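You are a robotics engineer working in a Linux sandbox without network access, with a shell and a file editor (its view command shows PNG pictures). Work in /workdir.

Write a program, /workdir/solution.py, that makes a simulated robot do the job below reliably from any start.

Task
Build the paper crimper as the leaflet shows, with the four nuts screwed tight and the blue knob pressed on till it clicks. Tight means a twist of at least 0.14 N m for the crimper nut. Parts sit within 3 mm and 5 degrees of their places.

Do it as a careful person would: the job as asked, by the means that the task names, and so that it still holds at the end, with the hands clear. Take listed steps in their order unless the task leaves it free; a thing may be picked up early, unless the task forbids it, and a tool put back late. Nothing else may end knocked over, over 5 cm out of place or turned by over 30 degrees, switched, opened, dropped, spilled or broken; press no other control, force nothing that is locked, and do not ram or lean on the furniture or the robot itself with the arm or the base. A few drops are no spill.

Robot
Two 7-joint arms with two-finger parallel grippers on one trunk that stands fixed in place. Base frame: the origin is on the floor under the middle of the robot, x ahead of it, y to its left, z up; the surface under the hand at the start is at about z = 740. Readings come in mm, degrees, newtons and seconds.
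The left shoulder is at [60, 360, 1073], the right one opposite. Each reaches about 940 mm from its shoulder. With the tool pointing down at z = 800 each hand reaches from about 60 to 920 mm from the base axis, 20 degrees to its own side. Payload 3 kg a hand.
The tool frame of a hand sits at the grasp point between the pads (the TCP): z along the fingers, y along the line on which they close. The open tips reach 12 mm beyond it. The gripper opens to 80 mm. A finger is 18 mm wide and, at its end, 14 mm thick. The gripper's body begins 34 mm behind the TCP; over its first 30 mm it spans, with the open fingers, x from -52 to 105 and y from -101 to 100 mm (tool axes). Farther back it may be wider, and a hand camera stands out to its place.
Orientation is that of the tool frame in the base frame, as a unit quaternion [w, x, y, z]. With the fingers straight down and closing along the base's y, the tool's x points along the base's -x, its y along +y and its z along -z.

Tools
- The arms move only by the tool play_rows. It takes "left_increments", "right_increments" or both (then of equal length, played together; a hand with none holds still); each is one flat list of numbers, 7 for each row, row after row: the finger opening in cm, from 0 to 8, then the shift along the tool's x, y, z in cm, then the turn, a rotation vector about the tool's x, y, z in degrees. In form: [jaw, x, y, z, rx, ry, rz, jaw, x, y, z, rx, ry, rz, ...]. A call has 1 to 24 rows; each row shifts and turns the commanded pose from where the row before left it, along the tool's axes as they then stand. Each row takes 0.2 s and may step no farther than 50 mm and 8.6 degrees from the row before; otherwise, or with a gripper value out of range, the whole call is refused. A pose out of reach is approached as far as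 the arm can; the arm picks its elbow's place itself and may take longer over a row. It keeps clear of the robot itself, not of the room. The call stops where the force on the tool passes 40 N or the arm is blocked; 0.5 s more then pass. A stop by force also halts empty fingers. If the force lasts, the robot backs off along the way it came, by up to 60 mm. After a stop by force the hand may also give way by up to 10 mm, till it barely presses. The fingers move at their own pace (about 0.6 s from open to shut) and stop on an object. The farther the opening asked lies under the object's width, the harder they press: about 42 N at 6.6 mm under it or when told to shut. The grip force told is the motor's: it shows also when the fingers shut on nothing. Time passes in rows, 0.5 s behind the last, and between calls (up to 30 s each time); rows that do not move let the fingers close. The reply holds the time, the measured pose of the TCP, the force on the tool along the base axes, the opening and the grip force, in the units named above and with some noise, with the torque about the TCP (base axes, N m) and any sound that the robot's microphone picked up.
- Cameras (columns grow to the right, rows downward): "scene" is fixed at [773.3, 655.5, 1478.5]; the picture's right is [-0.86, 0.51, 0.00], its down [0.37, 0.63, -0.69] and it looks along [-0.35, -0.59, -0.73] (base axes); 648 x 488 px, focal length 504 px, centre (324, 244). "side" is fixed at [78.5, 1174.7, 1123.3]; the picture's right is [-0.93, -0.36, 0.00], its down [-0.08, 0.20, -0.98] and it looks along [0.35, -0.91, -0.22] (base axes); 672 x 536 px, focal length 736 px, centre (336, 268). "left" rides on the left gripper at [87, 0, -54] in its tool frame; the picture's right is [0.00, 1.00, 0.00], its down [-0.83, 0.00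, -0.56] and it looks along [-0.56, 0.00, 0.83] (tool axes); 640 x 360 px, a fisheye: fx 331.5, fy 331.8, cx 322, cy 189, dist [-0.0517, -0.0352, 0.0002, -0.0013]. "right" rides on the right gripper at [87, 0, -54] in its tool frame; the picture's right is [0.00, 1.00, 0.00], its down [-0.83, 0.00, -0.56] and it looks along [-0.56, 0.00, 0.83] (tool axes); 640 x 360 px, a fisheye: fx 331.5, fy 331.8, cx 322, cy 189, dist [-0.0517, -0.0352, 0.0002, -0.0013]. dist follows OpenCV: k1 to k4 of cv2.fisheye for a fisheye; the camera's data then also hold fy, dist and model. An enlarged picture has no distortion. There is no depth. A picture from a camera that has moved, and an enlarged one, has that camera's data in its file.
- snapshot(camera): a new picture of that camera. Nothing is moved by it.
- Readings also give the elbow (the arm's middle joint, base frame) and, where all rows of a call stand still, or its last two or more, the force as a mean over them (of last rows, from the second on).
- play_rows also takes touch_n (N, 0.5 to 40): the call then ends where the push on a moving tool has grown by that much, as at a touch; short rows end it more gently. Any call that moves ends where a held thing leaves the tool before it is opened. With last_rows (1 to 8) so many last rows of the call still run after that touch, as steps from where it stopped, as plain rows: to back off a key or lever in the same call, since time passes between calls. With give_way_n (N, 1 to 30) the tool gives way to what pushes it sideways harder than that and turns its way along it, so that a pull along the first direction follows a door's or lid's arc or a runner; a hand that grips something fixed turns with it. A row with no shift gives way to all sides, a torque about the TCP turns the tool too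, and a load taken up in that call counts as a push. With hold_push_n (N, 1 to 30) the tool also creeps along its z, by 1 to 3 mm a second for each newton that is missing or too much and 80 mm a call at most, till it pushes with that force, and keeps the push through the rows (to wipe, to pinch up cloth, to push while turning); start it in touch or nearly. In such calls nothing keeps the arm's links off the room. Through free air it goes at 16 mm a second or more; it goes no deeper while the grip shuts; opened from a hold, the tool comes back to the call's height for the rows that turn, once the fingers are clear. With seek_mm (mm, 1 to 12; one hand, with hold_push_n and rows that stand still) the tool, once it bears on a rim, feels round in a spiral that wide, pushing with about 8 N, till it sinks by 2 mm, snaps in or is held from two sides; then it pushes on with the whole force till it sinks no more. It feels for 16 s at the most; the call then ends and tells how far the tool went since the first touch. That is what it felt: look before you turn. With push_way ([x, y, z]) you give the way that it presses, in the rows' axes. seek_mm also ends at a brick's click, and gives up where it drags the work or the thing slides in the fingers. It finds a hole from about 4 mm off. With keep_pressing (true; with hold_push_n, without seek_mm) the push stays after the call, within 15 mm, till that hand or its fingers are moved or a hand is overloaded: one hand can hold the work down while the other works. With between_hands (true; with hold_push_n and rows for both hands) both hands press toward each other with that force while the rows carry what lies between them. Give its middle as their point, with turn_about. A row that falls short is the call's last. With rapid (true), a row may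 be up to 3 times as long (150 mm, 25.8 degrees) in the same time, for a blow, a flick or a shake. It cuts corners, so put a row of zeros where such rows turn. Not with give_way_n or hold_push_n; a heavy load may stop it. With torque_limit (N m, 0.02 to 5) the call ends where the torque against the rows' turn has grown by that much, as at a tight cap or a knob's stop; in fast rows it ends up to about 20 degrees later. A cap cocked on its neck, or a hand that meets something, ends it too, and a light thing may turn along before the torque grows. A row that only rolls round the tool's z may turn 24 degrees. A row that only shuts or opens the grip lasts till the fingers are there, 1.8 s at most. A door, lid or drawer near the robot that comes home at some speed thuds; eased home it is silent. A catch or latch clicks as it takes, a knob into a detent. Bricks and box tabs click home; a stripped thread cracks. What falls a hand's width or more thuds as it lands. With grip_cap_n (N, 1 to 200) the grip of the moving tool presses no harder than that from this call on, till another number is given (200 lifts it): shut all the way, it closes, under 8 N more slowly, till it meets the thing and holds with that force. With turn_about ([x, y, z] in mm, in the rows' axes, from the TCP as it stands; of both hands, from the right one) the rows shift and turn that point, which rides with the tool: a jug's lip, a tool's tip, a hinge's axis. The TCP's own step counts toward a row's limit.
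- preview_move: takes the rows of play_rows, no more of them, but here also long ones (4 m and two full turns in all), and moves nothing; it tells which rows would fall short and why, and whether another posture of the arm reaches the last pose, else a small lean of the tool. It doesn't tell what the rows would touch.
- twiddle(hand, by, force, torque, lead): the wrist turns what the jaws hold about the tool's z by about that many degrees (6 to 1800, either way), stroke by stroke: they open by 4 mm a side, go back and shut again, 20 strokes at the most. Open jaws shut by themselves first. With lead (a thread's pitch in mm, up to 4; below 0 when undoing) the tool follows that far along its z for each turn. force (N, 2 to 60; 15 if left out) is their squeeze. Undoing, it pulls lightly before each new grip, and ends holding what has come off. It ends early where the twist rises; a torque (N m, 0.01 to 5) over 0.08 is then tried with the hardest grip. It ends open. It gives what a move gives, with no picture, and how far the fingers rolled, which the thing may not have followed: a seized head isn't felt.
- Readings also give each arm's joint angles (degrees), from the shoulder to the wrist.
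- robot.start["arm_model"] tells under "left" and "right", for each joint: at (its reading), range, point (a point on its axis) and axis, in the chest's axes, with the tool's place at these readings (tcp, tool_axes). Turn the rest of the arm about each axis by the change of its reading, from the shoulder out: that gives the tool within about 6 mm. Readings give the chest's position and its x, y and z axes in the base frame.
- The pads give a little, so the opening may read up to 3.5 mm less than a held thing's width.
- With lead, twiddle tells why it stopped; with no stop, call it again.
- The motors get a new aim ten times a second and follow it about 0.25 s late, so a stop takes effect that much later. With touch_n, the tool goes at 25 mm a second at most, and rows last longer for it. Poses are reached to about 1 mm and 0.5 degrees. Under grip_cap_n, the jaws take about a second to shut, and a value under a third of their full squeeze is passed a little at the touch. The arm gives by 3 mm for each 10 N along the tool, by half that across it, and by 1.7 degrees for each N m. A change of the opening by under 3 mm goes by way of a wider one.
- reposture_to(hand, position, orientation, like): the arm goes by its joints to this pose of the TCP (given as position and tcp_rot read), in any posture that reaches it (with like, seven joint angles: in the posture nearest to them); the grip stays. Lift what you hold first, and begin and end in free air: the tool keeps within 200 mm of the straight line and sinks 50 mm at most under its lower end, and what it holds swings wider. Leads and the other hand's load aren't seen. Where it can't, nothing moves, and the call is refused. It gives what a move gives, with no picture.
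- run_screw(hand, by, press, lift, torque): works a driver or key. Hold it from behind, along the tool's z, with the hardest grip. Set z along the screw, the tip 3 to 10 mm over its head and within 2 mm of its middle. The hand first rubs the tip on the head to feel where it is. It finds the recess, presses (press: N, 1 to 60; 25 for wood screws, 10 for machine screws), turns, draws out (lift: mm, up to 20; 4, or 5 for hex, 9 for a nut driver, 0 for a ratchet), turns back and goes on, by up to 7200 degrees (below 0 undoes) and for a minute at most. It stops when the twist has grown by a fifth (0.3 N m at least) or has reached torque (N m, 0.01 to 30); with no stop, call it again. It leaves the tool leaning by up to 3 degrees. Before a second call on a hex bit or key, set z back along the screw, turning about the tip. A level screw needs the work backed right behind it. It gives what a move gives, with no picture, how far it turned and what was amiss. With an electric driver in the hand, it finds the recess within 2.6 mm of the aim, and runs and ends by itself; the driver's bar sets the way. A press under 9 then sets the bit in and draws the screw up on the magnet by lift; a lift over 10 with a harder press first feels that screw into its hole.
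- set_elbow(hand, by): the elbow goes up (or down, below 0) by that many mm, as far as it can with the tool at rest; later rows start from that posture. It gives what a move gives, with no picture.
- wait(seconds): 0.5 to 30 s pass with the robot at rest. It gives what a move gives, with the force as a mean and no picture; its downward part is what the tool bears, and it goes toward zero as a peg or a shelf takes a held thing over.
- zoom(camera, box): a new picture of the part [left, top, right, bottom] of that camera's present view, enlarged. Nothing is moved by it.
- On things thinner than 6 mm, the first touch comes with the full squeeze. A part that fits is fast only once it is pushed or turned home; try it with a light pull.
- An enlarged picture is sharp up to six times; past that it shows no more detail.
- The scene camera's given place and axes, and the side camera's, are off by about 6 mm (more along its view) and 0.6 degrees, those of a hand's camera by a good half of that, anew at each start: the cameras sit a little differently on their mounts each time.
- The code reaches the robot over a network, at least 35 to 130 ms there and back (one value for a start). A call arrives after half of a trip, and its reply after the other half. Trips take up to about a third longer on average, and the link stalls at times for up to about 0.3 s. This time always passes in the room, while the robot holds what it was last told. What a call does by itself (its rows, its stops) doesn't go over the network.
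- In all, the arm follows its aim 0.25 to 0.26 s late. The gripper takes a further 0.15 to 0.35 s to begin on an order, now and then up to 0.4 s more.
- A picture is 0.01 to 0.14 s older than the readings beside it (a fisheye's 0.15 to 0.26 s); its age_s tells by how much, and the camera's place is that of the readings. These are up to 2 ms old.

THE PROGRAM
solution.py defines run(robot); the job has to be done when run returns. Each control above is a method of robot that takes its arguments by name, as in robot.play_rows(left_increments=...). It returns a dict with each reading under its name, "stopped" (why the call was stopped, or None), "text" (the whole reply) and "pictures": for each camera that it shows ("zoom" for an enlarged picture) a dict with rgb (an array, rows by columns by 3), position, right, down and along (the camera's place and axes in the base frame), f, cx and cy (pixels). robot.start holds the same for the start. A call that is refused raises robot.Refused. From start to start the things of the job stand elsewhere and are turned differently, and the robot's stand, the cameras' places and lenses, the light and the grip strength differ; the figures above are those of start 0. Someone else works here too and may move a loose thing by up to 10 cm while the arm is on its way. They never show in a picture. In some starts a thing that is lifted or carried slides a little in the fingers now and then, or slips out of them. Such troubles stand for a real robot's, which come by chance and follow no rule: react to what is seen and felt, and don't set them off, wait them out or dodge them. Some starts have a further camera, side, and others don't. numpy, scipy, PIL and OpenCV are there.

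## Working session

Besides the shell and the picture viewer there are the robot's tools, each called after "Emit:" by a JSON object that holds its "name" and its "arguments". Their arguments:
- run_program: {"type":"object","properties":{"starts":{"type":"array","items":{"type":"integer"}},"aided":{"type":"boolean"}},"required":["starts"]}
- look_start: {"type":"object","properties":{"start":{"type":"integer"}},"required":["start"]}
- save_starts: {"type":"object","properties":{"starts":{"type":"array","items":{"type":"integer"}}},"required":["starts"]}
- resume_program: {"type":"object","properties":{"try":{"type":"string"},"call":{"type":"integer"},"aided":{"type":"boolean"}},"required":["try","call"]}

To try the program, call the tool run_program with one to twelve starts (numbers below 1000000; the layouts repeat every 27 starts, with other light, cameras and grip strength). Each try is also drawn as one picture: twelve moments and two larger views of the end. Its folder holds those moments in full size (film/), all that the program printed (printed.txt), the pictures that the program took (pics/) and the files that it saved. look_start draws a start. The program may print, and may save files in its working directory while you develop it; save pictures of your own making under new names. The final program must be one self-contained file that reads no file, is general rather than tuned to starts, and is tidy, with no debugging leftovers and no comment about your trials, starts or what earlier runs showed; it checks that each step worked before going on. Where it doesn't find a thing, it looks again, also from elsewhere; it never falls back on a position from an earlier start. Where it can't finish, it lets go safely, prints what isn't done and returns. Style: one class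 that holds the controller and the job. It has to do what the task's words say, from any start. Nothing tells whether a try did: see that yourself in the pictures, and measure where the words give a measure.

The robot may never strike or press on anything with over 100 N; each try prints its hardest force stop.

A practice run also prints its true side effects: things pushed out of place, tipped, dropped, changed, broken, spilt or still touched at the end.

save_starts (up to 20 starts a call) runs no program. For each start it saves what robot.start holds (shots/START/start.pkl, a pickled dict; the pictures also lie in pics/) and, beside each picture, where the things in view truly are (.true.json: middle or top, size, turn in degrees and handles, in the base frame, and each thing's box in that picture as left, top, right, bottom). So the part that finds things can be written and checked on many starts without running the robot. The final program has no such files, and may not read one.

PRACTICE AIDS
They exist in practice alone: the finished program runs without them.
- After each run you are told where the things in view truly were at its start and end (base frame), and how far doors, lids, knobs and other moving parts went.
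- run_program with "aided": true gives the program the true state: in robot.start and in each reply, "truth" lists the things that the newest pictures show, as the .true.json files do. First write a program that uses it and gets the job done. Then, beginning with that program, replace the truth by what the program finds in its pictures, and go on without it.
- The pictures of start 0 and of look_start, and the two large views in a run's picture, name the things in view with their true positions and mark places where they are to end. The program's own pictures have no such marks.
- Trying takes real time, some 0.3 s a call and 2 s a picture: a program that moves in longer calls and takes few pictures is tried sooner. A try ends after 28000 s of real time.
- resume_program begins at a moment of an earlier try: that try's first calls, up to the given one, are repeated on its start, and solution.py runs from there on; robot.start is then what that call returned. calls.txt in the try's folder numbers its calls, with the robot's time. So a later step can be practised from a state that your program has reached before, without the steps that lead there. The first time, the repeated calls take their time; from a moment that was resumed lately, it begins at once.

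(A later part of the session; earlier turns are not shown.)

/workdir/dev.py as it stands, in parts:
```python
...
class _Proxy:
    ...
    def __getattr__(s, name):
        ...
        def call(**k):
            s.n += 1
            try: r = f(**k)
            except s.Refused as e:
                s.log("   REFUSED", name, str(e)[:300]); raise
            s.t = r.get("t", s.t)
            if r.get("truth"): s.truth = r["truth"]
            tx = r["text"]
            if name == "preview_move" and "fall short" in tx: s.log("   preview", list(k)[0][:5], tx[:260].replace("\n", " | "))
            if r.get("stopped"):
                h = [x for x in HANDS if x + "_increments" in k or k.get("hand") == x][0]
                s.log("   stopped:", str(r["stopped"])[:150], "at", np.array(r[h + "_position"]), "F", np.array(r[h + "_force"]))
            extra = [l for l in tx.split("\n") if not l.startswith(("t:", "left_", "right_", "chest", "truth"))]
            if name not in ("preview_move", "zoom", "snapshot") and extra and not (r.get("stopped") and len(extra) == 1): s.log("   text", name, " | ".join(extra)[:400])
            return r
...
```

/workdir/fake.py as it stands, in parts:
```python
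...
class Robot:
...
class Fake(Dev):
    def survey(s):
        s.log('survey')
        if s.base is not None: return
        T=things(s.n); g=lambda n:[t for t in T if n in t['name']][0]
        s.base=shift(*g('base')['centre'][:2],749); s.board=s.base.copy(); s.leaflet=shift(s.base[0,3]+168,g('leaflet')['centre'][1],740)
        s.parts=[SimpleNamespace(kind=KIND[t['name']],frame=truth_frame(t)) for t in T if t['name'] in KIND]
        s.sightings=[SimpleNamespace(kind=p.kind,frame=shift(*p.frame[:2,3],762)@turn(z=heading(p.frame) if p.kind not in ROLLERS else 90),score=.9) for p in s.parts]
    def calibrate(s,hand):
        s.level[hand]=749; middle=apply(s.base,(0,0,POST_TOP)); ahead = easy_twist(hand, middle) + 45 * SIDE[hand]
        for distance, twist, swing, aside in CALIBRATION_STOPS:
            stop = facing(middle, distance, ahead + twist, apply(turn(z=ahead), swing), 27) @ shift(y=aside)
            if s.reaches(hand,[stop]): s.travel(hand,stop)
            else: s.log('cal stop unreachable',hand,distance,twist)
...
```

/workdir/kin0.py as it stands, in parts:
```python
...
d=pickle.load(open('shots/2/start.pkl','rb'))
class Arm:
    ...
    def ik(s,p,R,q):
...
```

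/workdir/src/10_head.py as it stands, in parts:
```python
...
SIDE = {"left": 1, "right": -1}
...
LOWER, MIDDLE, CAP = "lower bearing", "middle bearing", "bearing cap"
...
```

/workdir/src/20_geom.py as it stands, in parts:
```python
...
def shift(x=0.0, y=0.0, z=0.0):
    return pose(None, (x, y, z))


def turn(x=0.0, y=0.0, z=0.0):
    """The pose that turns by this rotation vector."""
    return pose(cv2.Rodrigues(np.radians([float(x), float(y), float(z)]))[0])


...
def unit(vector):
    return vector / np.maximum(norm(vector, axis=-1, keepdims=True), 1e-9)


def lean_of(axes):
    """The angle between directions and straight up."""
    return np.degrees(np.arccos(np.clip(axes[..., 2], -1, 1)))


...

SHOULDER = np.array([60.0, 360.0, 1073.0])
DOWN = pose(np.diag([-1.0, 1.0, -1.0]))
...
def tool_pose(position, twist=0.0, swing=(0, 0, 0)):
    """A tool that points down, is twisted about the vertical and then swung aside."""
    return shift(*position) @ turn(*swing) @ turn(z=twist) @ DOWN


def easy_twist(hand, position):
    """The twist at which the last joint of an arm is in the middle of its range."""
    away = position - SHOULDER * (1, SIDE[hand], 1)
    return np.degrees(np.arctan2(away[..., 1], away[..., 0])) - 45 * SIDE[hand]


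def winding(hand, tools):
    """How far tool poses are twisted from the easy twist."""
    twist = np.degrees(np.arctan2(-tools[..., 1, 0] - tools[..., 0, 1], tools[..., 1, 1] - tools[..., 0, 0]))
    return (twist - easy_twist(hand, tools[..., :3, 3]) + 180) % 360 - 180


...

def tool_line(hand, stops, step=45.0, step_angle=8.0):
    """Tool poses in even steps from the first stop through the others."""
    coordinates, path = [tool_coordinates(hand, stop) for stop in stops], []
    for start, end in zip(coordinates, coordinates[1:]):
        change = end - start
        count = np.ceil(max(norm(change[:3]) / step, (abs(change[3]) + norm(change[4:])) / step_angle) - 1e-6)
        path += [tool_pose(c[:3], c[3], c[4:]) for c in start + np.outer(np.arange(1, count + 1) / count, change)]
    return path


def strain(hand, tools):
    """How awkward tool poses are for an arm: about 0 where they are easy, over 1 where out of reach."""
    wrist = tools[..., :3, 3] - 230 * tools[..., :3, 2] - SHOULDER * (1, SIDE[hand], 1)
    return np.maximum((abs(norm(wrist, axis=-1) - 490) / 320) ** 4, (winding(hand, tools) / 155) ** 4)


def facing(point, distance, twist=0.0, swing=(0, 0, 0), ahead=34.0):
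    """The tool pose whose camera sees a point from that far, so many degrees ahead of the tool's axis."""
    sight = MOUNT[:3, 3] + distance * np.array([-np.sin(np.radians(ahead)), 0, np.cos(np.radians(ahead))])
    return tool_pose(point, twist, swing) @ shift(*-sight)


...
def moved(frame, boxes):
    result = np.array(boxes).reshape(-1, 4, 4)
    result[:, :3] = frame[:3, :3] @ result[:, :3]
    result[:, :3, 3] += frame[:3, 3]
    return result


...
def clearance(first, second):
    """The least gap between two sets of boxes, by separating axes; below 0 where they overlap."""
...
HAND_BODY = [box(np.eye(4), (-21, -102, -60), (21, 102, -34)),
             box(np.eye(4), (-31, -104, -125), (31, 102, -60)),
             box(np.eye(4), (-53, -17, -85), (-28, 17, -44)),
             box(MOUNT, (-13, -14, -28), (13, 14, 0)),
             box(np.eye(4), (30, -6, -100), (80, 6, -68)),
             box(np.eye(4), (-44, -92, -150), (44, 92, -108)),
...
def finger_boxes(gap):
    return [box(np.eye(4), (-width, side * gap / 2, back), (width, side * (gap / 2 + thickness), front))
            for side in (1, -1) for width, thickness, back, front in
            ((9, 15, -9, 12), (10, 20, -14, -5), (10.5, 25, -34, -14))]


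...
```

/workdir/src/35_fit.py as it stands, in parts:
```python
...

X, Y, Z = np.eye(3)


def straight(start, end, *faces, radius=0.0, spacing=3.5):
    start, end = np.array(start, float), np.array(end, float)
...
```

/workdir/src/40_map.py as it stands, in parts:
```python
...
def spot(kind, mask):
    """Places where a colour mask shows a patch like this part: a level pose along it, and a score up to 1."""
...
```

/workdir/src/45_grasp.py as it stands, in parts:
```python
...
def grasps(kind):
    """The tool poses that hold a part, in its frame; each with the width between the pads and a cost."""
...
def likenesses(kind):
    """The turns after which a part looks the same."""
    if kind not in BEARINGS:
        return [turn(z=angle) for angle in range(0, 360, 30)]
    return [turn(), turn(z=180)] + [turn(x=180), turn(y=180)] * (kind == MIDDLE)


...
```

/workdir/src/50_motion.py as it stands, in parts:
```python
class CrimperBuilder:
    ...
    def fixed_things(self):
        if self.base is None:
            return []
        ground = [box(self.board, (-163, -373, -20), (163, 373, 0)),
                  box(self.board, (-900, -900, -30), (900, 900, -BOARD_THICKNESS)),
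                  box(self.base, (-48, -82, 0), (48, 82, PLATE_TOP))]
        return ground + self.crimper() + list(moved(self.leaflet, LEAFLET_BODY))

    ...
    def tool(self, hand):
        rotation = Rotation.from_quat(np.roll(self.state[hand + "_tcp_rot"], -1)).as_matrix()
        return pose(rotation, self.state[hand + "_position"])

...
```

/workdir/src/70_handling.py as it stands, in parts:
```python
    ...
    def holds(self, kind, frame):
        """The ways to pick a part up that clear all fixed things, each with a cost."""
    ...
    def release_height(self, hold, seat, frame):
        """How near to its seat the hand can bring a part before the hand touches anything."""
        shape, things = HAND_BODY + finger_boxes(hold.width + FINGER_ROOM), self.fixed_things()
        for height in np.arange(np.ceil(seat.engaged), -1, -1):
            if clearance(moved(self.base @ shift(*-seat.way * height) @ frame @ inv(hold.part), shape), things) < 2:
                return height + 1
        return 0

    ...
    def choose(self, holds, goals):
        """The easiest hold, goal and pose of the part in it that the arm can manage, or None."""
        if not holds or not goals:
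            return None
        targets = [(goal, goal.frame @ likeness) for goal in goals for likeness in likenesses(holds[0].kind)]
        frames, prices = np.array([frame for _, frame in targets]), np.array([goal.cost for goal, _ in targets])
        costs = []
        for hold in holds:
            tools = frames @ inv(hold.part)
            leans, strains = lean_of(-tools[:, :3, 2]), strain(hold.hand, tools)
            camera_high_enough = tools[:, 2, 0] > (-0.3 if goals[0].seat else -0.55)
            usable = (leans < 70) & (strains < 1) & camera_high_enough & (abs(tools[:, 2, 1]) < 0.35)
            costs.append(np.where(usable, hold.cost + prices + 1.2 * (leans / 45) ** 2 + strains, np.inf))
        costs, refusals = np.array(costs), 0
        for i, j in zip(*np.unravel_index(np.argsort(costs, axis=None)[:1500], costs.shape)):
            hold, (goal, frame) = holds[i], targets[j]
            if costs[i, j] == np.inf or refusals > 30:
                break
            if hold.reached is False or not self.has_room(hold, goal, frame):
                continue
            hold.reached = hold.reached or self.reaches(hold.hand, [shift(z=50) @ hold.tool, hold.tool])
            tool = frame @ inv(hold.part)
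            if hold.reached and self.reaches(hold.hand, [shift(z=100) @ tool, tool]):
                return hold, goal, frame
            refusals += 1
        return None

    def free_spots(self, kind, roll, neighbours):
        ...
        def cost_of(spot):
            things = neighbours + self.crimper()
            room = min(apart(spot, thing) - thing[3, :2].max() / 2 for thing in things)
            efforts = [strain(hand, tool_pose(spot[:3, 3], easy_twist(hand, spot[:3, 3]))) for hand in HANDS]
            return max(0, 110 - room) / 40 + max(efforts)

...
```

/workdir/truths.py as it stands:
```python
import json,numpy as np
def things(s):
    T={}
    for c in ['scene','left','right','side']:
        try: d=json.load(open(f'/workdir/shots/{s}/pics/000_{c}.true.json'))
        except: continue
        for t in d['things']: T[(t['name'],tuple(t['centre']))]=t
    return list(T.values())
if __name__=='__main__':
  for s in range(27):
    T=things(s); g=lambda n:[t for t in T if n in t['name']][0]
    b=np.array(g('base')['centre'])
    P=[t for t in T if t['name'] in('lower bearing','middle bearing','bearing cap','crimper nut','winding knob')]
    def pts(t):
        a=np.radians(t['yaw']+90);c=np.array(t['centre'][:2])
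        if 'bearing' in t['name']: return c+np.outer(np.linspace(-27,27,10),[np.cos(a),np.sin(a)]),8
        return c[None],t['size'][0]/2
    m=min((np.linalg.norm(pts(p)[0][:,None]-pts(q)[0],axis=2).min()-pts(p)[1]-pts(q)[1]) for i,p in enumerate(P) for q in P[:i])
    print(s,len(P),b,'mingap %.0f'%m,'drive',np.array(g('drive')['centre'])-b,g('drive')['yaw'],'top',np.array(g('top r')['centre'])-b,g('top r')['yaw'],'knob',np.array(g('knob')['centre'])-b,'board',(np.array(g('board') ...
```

```bash
cd /workdir; sed -i 's/if not l.startswith(("t:"/if l and not l.startswith(("t:"/' dev.py; python fake.py 0; grep -v -e feel -e text /tmp/fake/log0.txt | sed -n 1,200p | cut -c1-170 | grep -A14 "add_part nut" | sed -n 1,60p
```

```text
Stopped: no nut can be taken up. Not done: nut, nut, nut, knob
0 setbacks 7 done 9 spots 28 t 955 calls 847 cpu 70
[ 253  294.7] STEP add_part nut cpu 4 wall 3
[ 258  298.5]  inspect nut [658. 211. 756.] lean 0 left
[ 260  298.5]  choose left w 22 cost 0.03 pick [658.  211.  763.5 -92.    0.    0.    0. ] place [ 523.   -18.   851.5 -120.     0.     0.     0. ] seat 0.1s
[ 268  308.7]  picked gap 21.5
[ 275  315.6]  let_go gap 21.5 part [523.  -18.  842.5] head -30.0 lean 0.0 
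[ 278  318.3] STEP tighten nut cpu 5 wall 4
[ 280  322.5]   height_in 0.0
[ 286  327.8]   height_in 0.0
[ 286  327.8] STEP add_part nut cpu 5 wall 4
[ 291  332.0]  inspect nut [427. 311. 750.] lean 90 left
[ 291  332.0]  choose 20 holds 3 goals: none 0.0s
[ 291  332.0]  choose 20 holds 144 goals: none 1.4s
[ 293  332.0]  choose left w 22 cost 0.01 pick [427.3 308.5 755.  -83.   -0.    0.    0. ] place [433.   77.5 764.5 -90.    0.    0.    0. ] SPOT 0.1s
[ 301  342.2]  picked gap 21.5
[ 304  348.1]  let_go gap 21.5 part [433.   80.  755.5] head -0.0 lean 90.0 
[ 311  355.5]  inspect nut [433.   80.  759.5] lean 90 left
[ 311  355.5]  choose 18 holds 3 goals: none 0.0s
[ 311  355.5]  choose 18 holds 144 goals: none 1.6s
[ 313  355.5]  choose left w 22 cost 0.00 pick [433.   77.5 764.5 -90.    0.    0.    0. ] place [433.   77.5 764.5 -90.    0.    0.    0. ] SPOT 0.1s
[ 321  365.7]  picked gap 21.5
[ 324  370.4]  let_go gap 21.5 part [433.   80.  755.5] head -0.0 lean 90.0 
[ 331  377.8]  inspect nut [433.   80.  759.5] lean 90 left
[ 331  377.8]  choose 18 holds 3 goals: none 0.0s
--
[ 366  417.2] STEP add_part nut cpu 15 wall 13
[ 371  422.4]  inspect nut [433.   80.  759.5] lean 90 left
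[ 371  422.4]  choose 18 holds 3 goals: none 0.0s
[ 371  422.4]  choose 18 holds 144 goals: none 1.5s
[ 373  422.4]  choose left w 22 cost 0.00 pick [433.   77.5 764.5 -90.    0.    0.    0. ] place [433.   77.5 764.5 -90.    0.    0.    0. ] SPOT 0.1s
[ 381  432.6]  picked gap 21.5
[ 384  437.3]  let_go gap 21.5 part [433.   80.  755.5] head -0.0 lean 90.0 
[ 391  444.7]  inspect nut [433.   80.  759.5] lean 90 left
[ 391  444.7]  choose 18 holds 3 goals: none 0.0s
[ 391  444.7]  choose 18 holds 144 goals: none 1.2s
[ 393  444.7]  choose left w 22 cost 0.00 pick [433.   77.5 764.5 -90.    0.    0.    0. ] place [433.   77.5 764.5 -90.    0.    0.    0. ] SPOT 0.1s
[ 401  454.9]  picked gap 21.5
[ 404  459.6]  let_go gap 21.5 part [433.   80.  755.5] head -0.0 lean 90.0 
[ 411  467.0]  inspect nut [433.   80.  759.5] lean 90 left
[ 411  467.0]  choose 18 holds 3 goals: none 0.0s
--
[ 446  506.4] STEP add_part nut cpu 24 wall 22
[ 451  511.6]  inspect nut [433.   80.  759.5] lean 90 left
[ 451  511.6]  choose 18 holds 3 goals: none 0.0s
[ 451  511.6]  choose 18 holds 144 goals: none 1.8s
[ 453  511.6]  choose left w 22 cost 0.00 pick [433.   77.5 764.5 -90.    0.    0.    0. ] place [433.   77.5 764.5 -90.    0.    0.    0. ] SPOT 0.1s
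[ 461  521.8]  picked gap 21.5
[ 464  526.5]  let_go gap 21.5 part [433.   80.  755.5] head -0.0 lean 90.0 
[ 471  533.9]  inspect nut [433.   80.  759.5] lean 90 left
[ 471  533.9]  choose 18 holds 3 goals: none 0.0s
[ 471  533.9]  choose 18 holds 144 goals: none 1.6s
[ 473  533.9]  choose left w 22 cost 0.00 pick [433.   77.5 764.5 -90.    0.    0.    0. ] place [433.   77.5 764.5 -90.    0.    0.    0. ] SPOT 0.1s
[ 481  544.1]  picked gap 21.5
[ 484  548.8]  let_go gap 21.5 part [433.   80.  755.5] head -0.0 lean 90.0 
[ 491  556.2]  inspect nut [433.   80.  759.5] lean 90 left
[ 491  556.2]  choose 18 holds 3 goals: none 0.0s
--
[ 526  595.6] STEP add_part nut cpu 34 wall 33
[ 531  600.8]  inspect nut [433.   80.  759.5] lean 90 left
[ 531  600.8]  choose 18 holds 3 goals: none 0.0s
[ 531  600.8]  choose 18 holds 144 goals: none 1.3s
```

```bash
cd /workdir; sed -i 's/usable = (leans < 70)/usable = (leans < 80)/' src/70_handling.py; (python fake.py 0 1 2 3 4 5 6 7 8 9 10 11 12 13 > /tmp/f1.txt 2>&1 & python fake.py 14 15 16 17 18 19 20 21 22 23 24 25 26 > /tmp/f2.txt 2>&1; wait); cat /tmp/f1.txt /tmp/f2.txt | grep -v "is built"
```

```text
0 setbacks 0 done 13 spots 0 t 491 calls 421 cpu 6
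Stopped: no knob can be taken up. Not done: knob
1 setbacks 7 done 12 spots 28 t 984 calls 944 cpu 30
2 setbacks 0 done 13 spots 0 t 477 calls 417 cpu 7
Stopped: no knob can be taken up. Not done: knob
3 setbacks 7 done 12 spots 28 t 1252 calls 1003 cpu 30
4 setbacks 0 done 13 spots 0 t 489 calls 422 cpu 4
5 setbacks 0 done 13 spots 1 t 504 calls 437 cpu 5
6 setbacks 0 done 13 spots 0 t 473 calls 419 cpu 5
Stopped: no knob can be taken up. Not done: knob
7 setbacks 7 done 12 spots 28 t 1273 calls 1005 cpu 39
8 setbacks 0 done 13 spots 0 t 466 calls 416 cpu 8
9 setbacks 0 done 13 spots 0 t 500 calls 422 cpu 7
Stopped: no knob can be taken up. Not done: knob
10 setbacks 7 done 12 spots 28 t 1253 calls 1007 cpu 37
11 setbacks 0 done 13 spots 0 t 499 calls 421 cpu 7
Stopped: no knob can be taken up. Not done: knob
12 setbacks 7 done 12 spots 29 t 1288 calls 1029 cpu 38
Stopped: no knob can be taken up. Not done: knob
13 setbacks 7 done 12 spots 28 t 1231 calls 1001 cpu 30
Stopped: no knob can be taken up. Not done: knob
14 setbacks 7 done 12 spots 28 t 1262 calls 1003 cpu 32
Stopped: no knob can be taken up. Not done: knob
15 setbacks 7 done 12 spots 30 t 1315 calls 1043 cpu 29
Stopped: no knob can be taken up. Not done: knob
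16 setbacks 7 done 12 spots 28 t 1242 calls 1000 cpu 27
17 setbacks 0 done 13 spots 1 t 519 calls 443 cpu 6
Stopped: no bearing cap can be taken up. Not done: bearing cap, nut, nut, nut, nut, knob
18 setbacks 7 done 7 spots 29 t 937 calls 812 cpu 63
19 setbacks 0 done 13 spots 0 t 465 calls 414 cpu 8
20 setbacks 0 done 13 spots 0 t 489 calls 421 cpu 7
21 setbacks 0 done 13 spots 0 t 491 calls 425 cpu 7
22 setbacks 0 done 13 spots 0 t 479 calls 420 cpu 7
23 setbacks 0 done 13 spots 0 t 474 calls 418 cpu 8
24 setbacks 0 done 13 spots 0 t 501 calls 423 cpu 8
25 setbacks 0 done 13 spots 0 t 491 calls 422 cpu 7
26 setbacks 0 done 13 spots 0 t 466 calls 416 cpu 7
```

```bash
cd /workdir; for n in 2 4 1 3; do echo == $n; grep -v -e feel -e text /tmp/fake/log$n.txt | cut -c1-170 | grep -A8 -m1 "add_part knob"; done; grep -v -e feel -e text /tmp/fake/log18.txt | cut -c1-170 | grep -A16 -m1 "add_part bearing cap"; grep -n "knob" exp2.py | head -20; grep -n -B2 -A28 "def knob" exp*.py | head -80
```

```text
== 2
[ 384  425.0] STEP add_part knob cpu 44 wall 43
[ 390  432.3]  inspect knob [415. -72. 764.] lean 0 right
[ 392  432.3]  choose right w 40 cost 0.48 pick [414.2 -72.6 773.2  40.   19.3 -23.    0. ] place [ 497.7 -139.7  788.   -81.3   60.4   -9.     0. ] seat 0.0s
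[ 400  442.1]  picked gap 40
[ 410  463.5]  let_go gap 40 part [ 498. -114.  787.] head -0.0 lean 90.0 
[ 414  467.5] STEP confirm knob cpu 44 wall 43
[ 415  468.6]   height_in 0.0
[ 415  468.6] STEP withdraw  cpu 44 wall 43
== 4
[ 389  437.9] STEP add_part knob cpu 78 wall 78
[ 395  445.0]  inspect knob [ 627. -318.  764.] lean 0 right
[ 397  445.0]  choose right w 40 cost 0.44 pick [ 626.2 -318.6  773.2   35.    17.2  -24.6    0. ] place [ 547.7 -189.7  788.   -81.3   60.4   -9.     0. ] seat 0.0s
[ 405  454.6]  picked gap 40
[ 415  475.4]  let_go gap 40 part [ 548. -164.  787.] head 0.0 lean 90.0 
[ 419  479.4] STEP confirm knob cpu 78 wall 78
[ 420  480.5]   height_in 0.0
[ 420  480.5] STEP withdraw  cpu 78 wall 78
== 1
[ 381  410.1] STEP add_part knob cpu 13 wall 12
[ 387  418.2]  inspect knob [638. -61. 764.] lean 0 right
[ 387  418.2]  choose 6 holds 1 goals: none 0.0s
[ 389  418.2]  choose right w 40 cost 0.07 pick [638.  -61.  773.5  26.    0.    0.    0. ] place [433. 180. 774. 105.   0.   0.   0.] SPOT 0.2s
[ 397  426.8]  picked gap 40
[ 400  433.9]  let_go gap 40 part [433.  180.  760.5] head 30.0 lean 0.0 
[ 408  444.0]  inspect knob [433.  180.  764.5] lean 0 left
[ 408  444.0]  choose 62 holds 1 goals: none 0.0s
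[ 410  444.0]  choose left w 40 cost 0.00 pick [433. 180. 774. -75.   0.   0.   0.] place [433. 180. 774. -45.   0.   0.   0.] SPOT 0.2s
== 3
[ 388  434.2] STEP add_part knob cpu 49 wall 48
[ 393  437.8]  inspect knob [ 568. -108.  764.] lean 0 right
[ 393  437.8]  choose 7 holds 1 goals: none 0.0s
[ 395  437.8]  choose right w 40 cost 0.01 pick [ 568.  -108.   773.5   19.     0.     0.     0. ] place [333. 130. 774. 105.   0.   0.   0.] SPOT 0.1s
[ 403  446.2]  picked gap 40
[ 406  453.5]  let_go gap 40 part [333.  130.  760.5] head -30.0 lean 0.0 
[ 414  463.6]  inspect knob [333.  130.  764.5] lean 0 left
[ 414  463.6]  choose 62 holds 1 goals: none 0.0s
[ 416  463.6]  choose right w 40 cost 0.00 pick [333. 130. 774. 135.   0.   0.   0.] place [333. 130. 774. 135.   0.   0.   0.] SPOT 0.1s
[ 223  271.4] STEP add_part bearing cap cpu 96 wall 97
[ 229  278.1]  inspect bearing cap [373. 260. 757.] lean 0 left
[ 231  278.1]  choose left w 16 cost 0.11 pick [ 373.  260.  766. -151.    0.    0.    0.] place [498.  32. 831.  -0.   0.   0.   0.] seat 0.0s
[ 239  289.7]  picked gap 16.0
[ 246  299.8]  let_go gap 16.0 part [498.  32. 833.] head -0.0 lean 0.0 
[ 249  302.7] STEP confirm bearing cap cpu 97 wall 97
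[ 250  303.8]   height_in 0.0
[ 250  303.8] STEP add_part bearing cap cpu 97 wall 97
[ 256  311.3]  inspect bearing cap [314. -26. 748.] lean 90 right
[ 256  311.3]  choose 10 holds 1 goals: none 0.0s
[ 256  311.3]  choose 10 holds 144 goals: none 0.0s
[ 258  311.3]  choose right w 16 cost 0.85 pick [311.3 -23.5 761.8 137.  -10.2 -11.   -0. ] place [ 384.8 -146.8  770.8   60.   -13.     7.5    0. ] SPOT 0.0s
[ 266  322.9]  picked gap 16.000000000000007
[ 269  330.0]  let_go gap 16.000000000000007 part [ 383. -150.  753.] head 60.0 lean 90.0 
[ 276  337.0]  inspect bearing cap [ 383. -150.  757.] lean 90 right
[ 276  337.0]  choose 32 holds 1 goals: none 0.0s
[ 276  337.0]  choose 32 holds 144 goals: none 0.4s
14:    c.truth('knob',h)
26:        kk=np.array(c.truth('knob',h)[0][0])
30:    c.truth('knob',h)
33:    c.truth('knob',h)
43:    c.truth('knob',h);c.truth('base',h);c.truth('drive',h)
47:    c.truth('knob',h)
```

```bash
cd /workdir; cat > t_kin.py <<'E'
import glob,pickle
from kin0 import Arm,d
exec(''.join(open(f).read() for f in sorted(glob.glob('/workdir/src/[1-4]*.py'))))
from truths import things
a=Arm(d['arm_model']['right'],np.array(d['chest position']));print(a.lim.T)
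B=sorted({tuple([t for t in things(s) if 'base' in t['name']][0]['centre'][:2]) for s in range(27)})
for b in B:
  for tw,sw in ((-90,(60,0,0)),(-81.3,(60.4,-9,0))):
    T=tool_pose((b[0],b[1]-125,788),tw,sw)
    out=[]
    for q7 in (100,-190):
        q,e,P=a.ik(T[:3,3],T[:3,:3],[10,20,10,110,-30,50,q7])
        if e<.01: out.append(q)
    print(b,tw,'wind %.0f'%winding('right',T),*out)
E
python t_kin.py; sed -n 15,50p exp2.py
```

```text
[[-164.  -99. -164.    6. -164.  -33. -209.]
 [ 164.   99.  164.  174.  164.  179.  119.]]
(448.0, -80.0) -90 wind -157 [-11.  26.  13. 143.  83.  55.  14.]
(448.0, -80.0) -81.3 wind -148 [-17.  26.  19. 146.  92.  52.  -7.] [ -56.   68.   40.  125. -136.  -27. -173.]
(448.0, -30.0) -90 wind -163 [ -9.  27.  19. 142.  89.  51.  14.]
(448.0, -30.0) -81.3 wind -154 [-16.  28.  26. 144.  99.  47.  -8.] [ -55.   73.   44.  127. -133.  -20. -176.]
(498.0, -180.0) -90 wind -142 [-17.  30.   5. 134.  68.  62.  19.]
(498.0, -180.0) -81.3 wind -133 [-22.  29.  10. 137.  76.  59.   0.]
(498.0, -130.0) -90 wind -148 [-14.  29.  10. 135.  74.  59.  19.]
(498.0, -130.0) -81.3 wind -140 [-20.  29.  15. 138.  82.  55.  -0.]
(498.0, -80.0) -90 wind -154 [-12.  30.  14. 135.  79.  55.  19.]
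(498.0, -80.0) -81.3 wind -146 [-18.  30.  21. 138.  88.  50.  -1.]
(498.0, -30.0) -90 wind -160 [ -9.  31.  19. 134.  84.  50.  20.]
(498.0, -30.0) -81.3 wind -151 [-17.  31.  26. 137.  94.  46.  -2.]
(548.0, -180.0) -90 wind -141 [-17.  34.   7. 125.  66.  63.  24.]
(548.0, -180.0) -81.3 wind -133 [-22.  33.  12. 129.  74.  58.   6.]
(548.0, -80.0) -90 wind -153 [-12.  34.  14. 127.  75.  55.  25.]
(548.0, -80.0) -81.3 wind -144 [-18.  34.  21. 130.  84.  49.   4.]
(548.0, 20.0) -90 wind -163 [ -6.  37.  21. 124.  83.  46.  26.]
(548.0, 20.0) -81.3 wind -154 [-13.  38.  29. 126.  93.  40.   3.]
(598.0, -180.0) -90 wind -141 [-17.  39.   7. 116.  64.  64.  29.]
(598.0, -180.0) -81.3 wind -132 [-22.  38.  13. 120.  71.  58.  11.]
(598.0, -130.0) -90 wind -146 [-14.  38.  10. 117.  68.  60.  30.]
(598.0, -130.0) -81.3 wind -137 [-19.  38.  16. 121.  75.  54.  11.]
(598.0, -30.0) -90 wind -156 [ -8.  40.  16. 117.  75.  52.  31.]
(598.0, -30.0) -81.3 wind -147 [-14.  40.  23. 120.  83.  45.  10.]
(648.0, -30.0) -90 wind -154 [ -6.  45.  15. 107.  71.  54.  37.]
(648.0, -30.0) -81.3 wind -146 [-12.  44.  21. 111.  78.  46.  16.]
    R2=rz(-90)@ry(65)@DOWN
    c.move(h,[bx,by-200,880],R2)
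    g=np.array([bx,by-100-23,787])-R2[:,2]*2
    c.move(h,g+[0,-20,0],step=20,hold=1)
    # left backing
    RL=rz(90)@ry(65)@DOWN
    c.move('left',[bx,by+200,900],RL,jaw=24)
    c.move('left',[bx,by+100,795],hold=1)
    c.move('left',[bx,by+70,795],step=2,touch_n=3)
    c.zoom('left',[202,120,442,360],'l')
    for d in (12,8,4):
        kk=np.array(c.truth('knob',h)[0][0])
        e=np.array([bx,by-115.5-d,787])-kk
        c.move(h,c.cmd[h][0]+e,step=3,hold=2)
    c.zoom(h,[202,120,442,360],'k1')
    c.truth('knob',h)
    c.move(h,c.cmd[h][0]+[0,30,0],step=1.5,touch_n=5)
    c.zoom(h,[202,120,442,360],'k2')
    c.truth('knob',h)
    for i in range(20):
        a=[]
        kw={}
        for hh,s in (('left',-1),('right',1)):
            p,R=c.cmd[hh]; d=np.array([0,s*1.0,0]); c.cmd[hh]=(p+d,R)
            kw[hh+'_increments']=[c.jaw[hh]/10,*map(float,R.T@d/10),0,0,0]+[c.jaw[hh]/10,0,0,0,0,0,0]*2
        r=c.call('play_rows',h,**kw); L('      left',r['left_position'],r['left_force'])
        if 'click' in r['text'] or r['stopped']: break
    c.zoom(h,[202,120,442,360],'k3')
    c.truth('knob',h);c.truth('base',h);c.truth('drive',h)
    c.move(h,jaw=60,hold=3)
    c.move(h,c.cmd[h][0]-R2[:,2]*60)
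    c.move('left',c.cmd['left'][0]-RL[:,2]*60)
    c.truth('knob',h)
```

```bash
cd /workdir; python - <<'E'
p='src/20_geom.py'
s=open(p).read()
a=s.index("def easy_twist"); b=s.index("def tool_line")
s=s[:a]+'''def bearing_from(hand, position):
    """The direction in which a place lies from a shoulder."""
    away = position - SHOULDER * (1, SIDE[hand], 1)
    return np.degrees(np.arctan2(away[..., 1], away[..., 0]))


def wrist_of(hand, tools):
    """Where the wrist is at these tool poses, counted from the shoulder."""
    return tools[..., :3, 3] - 230 * tools[..., :3, 2] - SHOULDER * (1, SIDE[hand], 1)


def winding(hand, tools):
    """Roughly how far the last joint of an arm is from the middle of its range at these tool poses."""
    outward = unit(wrist_of(hand, tools))
    hinge = np.cross(unit(outward - 0.8 * Z), tools[..., :3, 2]) + 0.4 * unit(np.cross(Z, outward))
    roll = np.degrees(np.arctan2((hinge * tools[..., :3, 0]).sum(-1), (hinge * tools[..., :3, 1]).sum(-1)))
    return (45 * SIDE[hand] - roll + 180) % 360 - 180


def tool_coordinates(hand, tool):
    """Position, twist and swing of a tool pose as one vector, with the twist as the arm has to wind it."""
    twist = np.degrees(np.arctan2(-tool[1, 0] - tool[0, 1], tool[1, 1] - tool[0, 0]))
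    wound = azimuth(hand, tool[:3, 3]) - 45 * SIDE[hand] + winding(hand, tool)
    swing = unit(np.cross(-Z, tool[:3, 2])) * lean_of(-tool[:3, 2])
    return np.r_[tool[:3, 3], twist + 360 * round((wound - twist) / 360), swing]


'''.replace("bearing_from","azimuth")+s[b:]
a=s.index("    wrist = tools[..., :3, 3] - 230 * tools[..., :3, 2] - SHOULDER * (1, SIDE[hand], 1)\n    return np.maximum((abs"); b=s.index("def facing")
s=s[:a]+'''    return np.maximum(abs(norm(wrist_of(hand, tools), axis=-1) - 490) / 320, abs(winding(hand, tools)) / 155) ** 4


'''+s[b:]
s=s.replace("SHOULDER = np.array","X, Y, Z = np.eye(3)\nSHOULDER = np.array")
open(p,'w').write(s)
p='src/35_fit.py'
s=open(p).read()
s=s.replace("\nX, Y, Z = np.eye(3)\n\n","")
open(p,'w').write(s)
p='src/60_looking.py'
s=open(p).read()
s=s.replace("ahead = easy_twist(hand, middle) + 45 * SIDE[hand]","ahead = azimuth(hand, middle)")
open(p,'w').write(s)
p='src/70_handling.py'
s=open(p).read()
s=s.replace("tool_pose(spot[:3, 3], easy_twist(hand, spot[:3, 3]))","tool_pose(spot[:3, 3], azimuth(hand, spot[:3, 3]))")
open(p,'w').write(s)
s=open('fake.py').read().replace("ahead = easy_twist(hand, middle) + 45 * SIDE[hand]","ahead = azimuth(hand, middle)")
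open('fake.py','w').write(s)
E
sed -n 1,12p src/35_fit.py; (python fake.py 0 1 2 3 4 5 6 7 8 9 10 11 12 13 > /tmp/f1.txt 2>&1 & python fake.py 14 15 16 17 18 19 20 21 22 23 24 25 26 > /tmp/f2.txt 2>&1; wait); cat /tmp/f1.txt /tmp/f2.txt | grep -v "is built"
```

```text
# ---------------------------------------------------------------- edge models
# An edge sample is a 5 x 3 array: its point, its direction, the normals of the two faces that meet
# there and, for the outline of a cylinder, the signed radius by which it stands off the axis.

def straight(start, end, *faces, radius=0.0, spacing=3.5):
    start, end = np.array(start, float), np.array(end, float)
    count = max(2, round(norm(end - start) / spacing))
    return [(start + (end - start) * (i + 0.5) / count, unit(end - start), faces[0], faces[-1], (radius, 0, 0))
            for i in range(count)]

0 setbacks 0 done 13 spots 0 t 489 calls 421 cpu 8
1 setbacks 0 done 13 spots 1 t 495 calls 437 cpu 9
2 setbacks 0 done 13 spots 0 t 478 calls 417 cpu 8
3 setbacks 0 done 13 spots 1 t 515 calls 443 cpu 8
4 setbacks 0 done 13 spots 0 t 493 calls 424 cpu 7
5 setbacks 0 done 13 spots 1 t 506 calls 437 cpu 9
6 setbacks 0 done 13 spots 0 t 475 calls 419 cpu 8
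7 setbacks 0 done 13 spots 1 t 533 calls 444 cpu 9
8 setbacks 0 done 13 spots 0 t 467 calls 416 cpu 7
9 setbacks 0 done 13 spots 0 t 481 calls 420 cpu 7
10 setbacks 0 done 13 spots 1 t 516 calls 447 cpu 10
11 setbacks 0 done 13 spots 0 t 498 calls 421 cpu 9
12 setbacks 0 done 13 spots 1 t 552 calls 450 cpu 8
13 setbacks 0 done 13 spots 1 t 508 calls 441 cpu 8
14 setbacks 0 done 13 spots 0 t 500 calls 421 cpu 8
15 setbacks 0 done 13 spots 2 t 552 calls 461 cpu 9
16 setbacks 0 done 13 spots 0 t 480 calls 418 cpu 8
17 setbacks 0 done 13 spots 1 t 519 calls 445 cpu 9
Stopped: no bearing cap can be taken up. Not done: bearing cap, nut, nut, nut, nut, knob
18 setbacks 7 done 7 spots 29 t 900 calls 813 cpu 46
19 setbacks 0 done 13 spots 0 t 463 calls 414 cpu 8
20 setbacks 0 done 13 spots 0 t 487 calls 421 cpu 9
21 setbacks 0 done 13 spots 0 t 490 calls 425 cpu 8
22 setbacks 0 done 13 spots 0 t 478 calls 420 cpu 8
23 setbacks 0 done 13 spots 0 t 468 calls 418 cpu 6
24 setbacks 0 done 13 spots 0 t 508 calls 424 cpu 5
25 setbacks 0 done 13 spots 0 t 494 calls 422 cpu 7
26 setbacks 0 done 13 spots 0 t 466 calls 416 cpu 7
```

```bash
cd /workdir; cat > t_dbg.py <<'E'
import sys; sys.argv=['x']
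exec(open('/workdir/fake.py').read())
d=Fake(_Proxy(Robot(18))); d.n=18; d.spots=0; d.survey()
for s in d.seats[:7]: s.filled=True
seat=d.seats[7]; print(seat.kind, d.base[:3,3])
fr=shift(383,-150,757)@turn(z=60)@turn(x=90)
d.sightings=[]
for h in d.holds(CAP,fr):
    for l in likenesses(CAP):
        f=d.base@seat.frame@l; t=f@inv(h.part)
        if lean_of(-t[:3,2])<85: print(h.hand,h.width,tool_coordinates(h.hand,h.tool),tool_coordinates(h.hand,t),'cam',t[2,0].round(2),'strain %.2f'%strain(h.hand,t),d.release_height(h,seat,inv(d.base)@f),seat.slide)
E
python t_dbg.py
```

```text
bearing cap [498. -30. 749.]
```

```bash
cd /workdir; cat >> t_dbg.py <<'E'
for h in d.holds(CAP,fr):
    if h.hand=='right': print(h.width,tool_coordinates(h.hand,h.tool),h.tool[2,0].round(2))
t=fr@turn(z=90)@turn(y=0)@DOWN
for g,w,c in grasps(CAP):
    t=fr@g
    if w>60 and lean_of(-t[:3,2])<50: print(tool_coordinates('right',t),t[2,0].round(2),[round(clearance(moved(t,[b]),d.fixed_things()),1) for b in HAND_BODY+finger_boxes(w+9)])
E
python t_dbg.py
```

```text
bearing cap [498. -30. 749.]
70.0 [ 383. -150.  766.  150.   -0.    0.    0.] 0.0
70.0 [ 383. -150.  766.  -30.   -0.    0.    0.] 0.0
69.99999999999999 [ 380.9 -148.8  766.   150.    -7.5  -13.     0. ] 0.26
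69.99999999999999 [ 380.9 -148.8  766.   -30.    -7.5  -13.     0. ] -0.26
70.0 [ 378.6 -147.4  765.9  150.   -15.   -26.     0. ] 0.5
70.0 [ 378.6 -147.4  765.9  -30.   -15.   -26.     0. ] -0.5
70.0 [ 375.5 -145.6  765.7  150.   -22.5  -39.     0. ] 0.71
16.0 [ 384.2 -147.9  766.   240.   -13.     7.5    0. ] -0.26
16.000000000000007 [ 384.2 -147.9  766.    60.   -13.     7.5    0. ] 0.26
16.0 [ 383. -150.  766.  240.   -0.   -0.    0.] -0.0
16.00000000000001 [ 383. -150.  766.   60.   -0.   -0.    0.] 0.0
16.0 [ 381.8 -152.1  766.   240.    13.    -7.5    0. ] 0.26
16.000000000000007 [ 381.8 -152.1  766.    60.    13.    -7.5    0. ] -0.26
16.0 [ 380.4 -154.4  765.9 -120.    26.   -15.     0. ] 0.5
16.00000000000001 [ 380.4 -154.4  765.9   60.    26.   -15.     0. ] -0.5
16.0 [ 378.6 -157.5  765.7 -120.    39.   -22.5    0. ] 0.71
[ 390.5 -154.4  765.7  150.    22.5   39.    -0. ] -0.71 [np.float64(-18.7), np.float64(-15.6), np.float64(36.4), np.float64(-20.2), np.float64(8.2), np.float64(19.2), 25, np.float64(1.9), np.float64(13.2), np.float64(19.2), np.float64(1.9), np.float64(13.2), np.float64(12.6)]
[ 390.5 -154.4  765.7  -30.    22.5   39.    -0. ] 0.71 [np.float64(-18.7), np.float64(-14.0), np.float64(10.3), np.float64(69.5), np.float64(44.9), np.float64(19.2), 25, np.float64(1.9), np.float64(13.2), np.float64(12.6), np.float64(1.9), np.float64(13.2), np.float64(19.2)]
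[ 387.4 -152.6  765.9  150.    15.    26.    -0. ] -0.5 [np.float64(-17.0), np.float64(-12.9), np.float64(51.3), np.float64(7.8), np.float64(35.8), np.float64(13.8), 25, np.float64(2.0), np.float64(16.2), np.float64(23.7), np.float64(2.0), np.float64(16.2), np.float64(19.0)]
[ 387.4 -152.6  765.9  -30.    15.    26.    -0. ] 0.5 [np.float64(-17.0), np.float64(-11.7), np.float64(28.5), np.float64(92.4), np.float64(51.8), np.float64(13.8), 25, np.float64(2.0), np.float64(16.2), np.float64(19.0), np.float64(2.0), np.float64(16.2), np.float64(23.7)]
[ 385.1 -151.2  766.   150.     7.5   13.    -0. ] -0.26 [np.float64(-0.7), np.float64(-11.0), np.float64(60.8), np.float64(36.3), np.float64(39.3), np.float64(16.6), 25, np.float64(3.0), np.float64(19.2), np.float64(27.8), np.float64(3.0), np.float64(19.2), np.float64(23.3)]
[ 385.1 -151.2  766.   -30.     7.5   13.    -0. ] 0.26 [np.float64(-0.7), np.float64(-10.9), np.float64(36.0), np.float64(87.3), np.float64(76.4), np.float64(16.6), 25, np.float64(3.0), np.float64(19.2), np.float64(23.3), np.float64(3.0), np.float64(19.2), np.float64(27.8)]
[ 383. -150.  766.  150.   -0.    0.    0.] 0.0 [np.float64(15.3), np.float64(12.0), np.float64(61.0), np.float64(46.5), np.float64(42.0), np.float64(27.0), np.float64(27.0), np.float64(5.0), np.float64(22.0), np.float64(31.0), np.float64(5.0), np.float64(22.0), np.float64(25.7)]
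[ 383. -150.  766.  -30.   -0.    0.    0.] 0.0 [np.float64(15.3), np.float64(12.0), np.float64(47.0), np.float64(63.4), np.float64(85.0), np.float64(27.0), np.float64(27.0), np.float64(5.0), np.float64(22.0), np.float64(25.7), np.float64(5.0), np.float64(22.0), np.float64(31.0)]
[ 380.9 -148.8  766.   150.    -7.5  -13.     0. ] 0.26 [25, np.float64(24.3), np.float64(45.7), np.float64(44.3), np.float64(45.2), np.float64(30.5), np.float64(44.8), np.float64(3.0), np.float64(19.2), np.float64(27.8), np.float64(3.0), np.float64(19.2), np.float64(27.8)]
[ 380.9 -148.8  766.   -30.    -7.5  -13.     0. ] -0.26 [25, np.float64(24.3), np.float64(39.1), np.float64(36.3), np.float64(61.9), np.float64(30.5), np.float64(44.8), np.float64(3.0), np.float64(19.2), np.float64(27.8), np.float64(3.0), np.float64(19.2), np.float64(27.8)]
[ 378.6 -147.4  765.9  150.   -15.   -26.     0. ] 0.5 [25, np.float64(35.2), np.float64(28.5), np.float64(52.3), np.float64(50.9), np.float64(52.2), np.float64(73.4), np.float64(2.0), np.float64(16.2), np.float64(23.7), np.float64(2.0), np.float64(16.2), np.float64(23.7)]
[ 378.6 -147.4  765.9  -30.   -15.   -26.     0. ] -0.5 [25, np.float64(36.2), np.float64(55.0), np.float64(16.8), np.float64(35.8), np.float64(52.2), np.float64(73.4), np.float64(2.0), np.float64(16.2), np.float64(23.7), np.float64(2.0), np.float64(16.2), np.float64(23.7)]
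[ 375.5 -145.6  765.7  150.   -22.5  -39.     0. ] 0.71 [np.float64(25.9), np.float64(37.2), np.float64(14.7), np.float64(49.1), np.float64(72.0), np.float64(62.0), np.float64(60.5), np.float64(1.9), np.float64(13.2), np.float64(19.2), np.float64(1.9), np.float64(13.2), np.float64(19.2)]
[ 375.5 -145.6  765.7  -30.   -22.5  -39.     0. ] -0.71 [np.float64(25.9), np.float64(37.2), np.float64(60.5), np.float64(-11.2), np.float64(17.2), np.float64(62.0), np.float64(60.5), np.float64(1.9), np.float64(13.2), np.float64(19.2), np.float64(1.9), np.float64(13.2), np.float64(19.2)]
```

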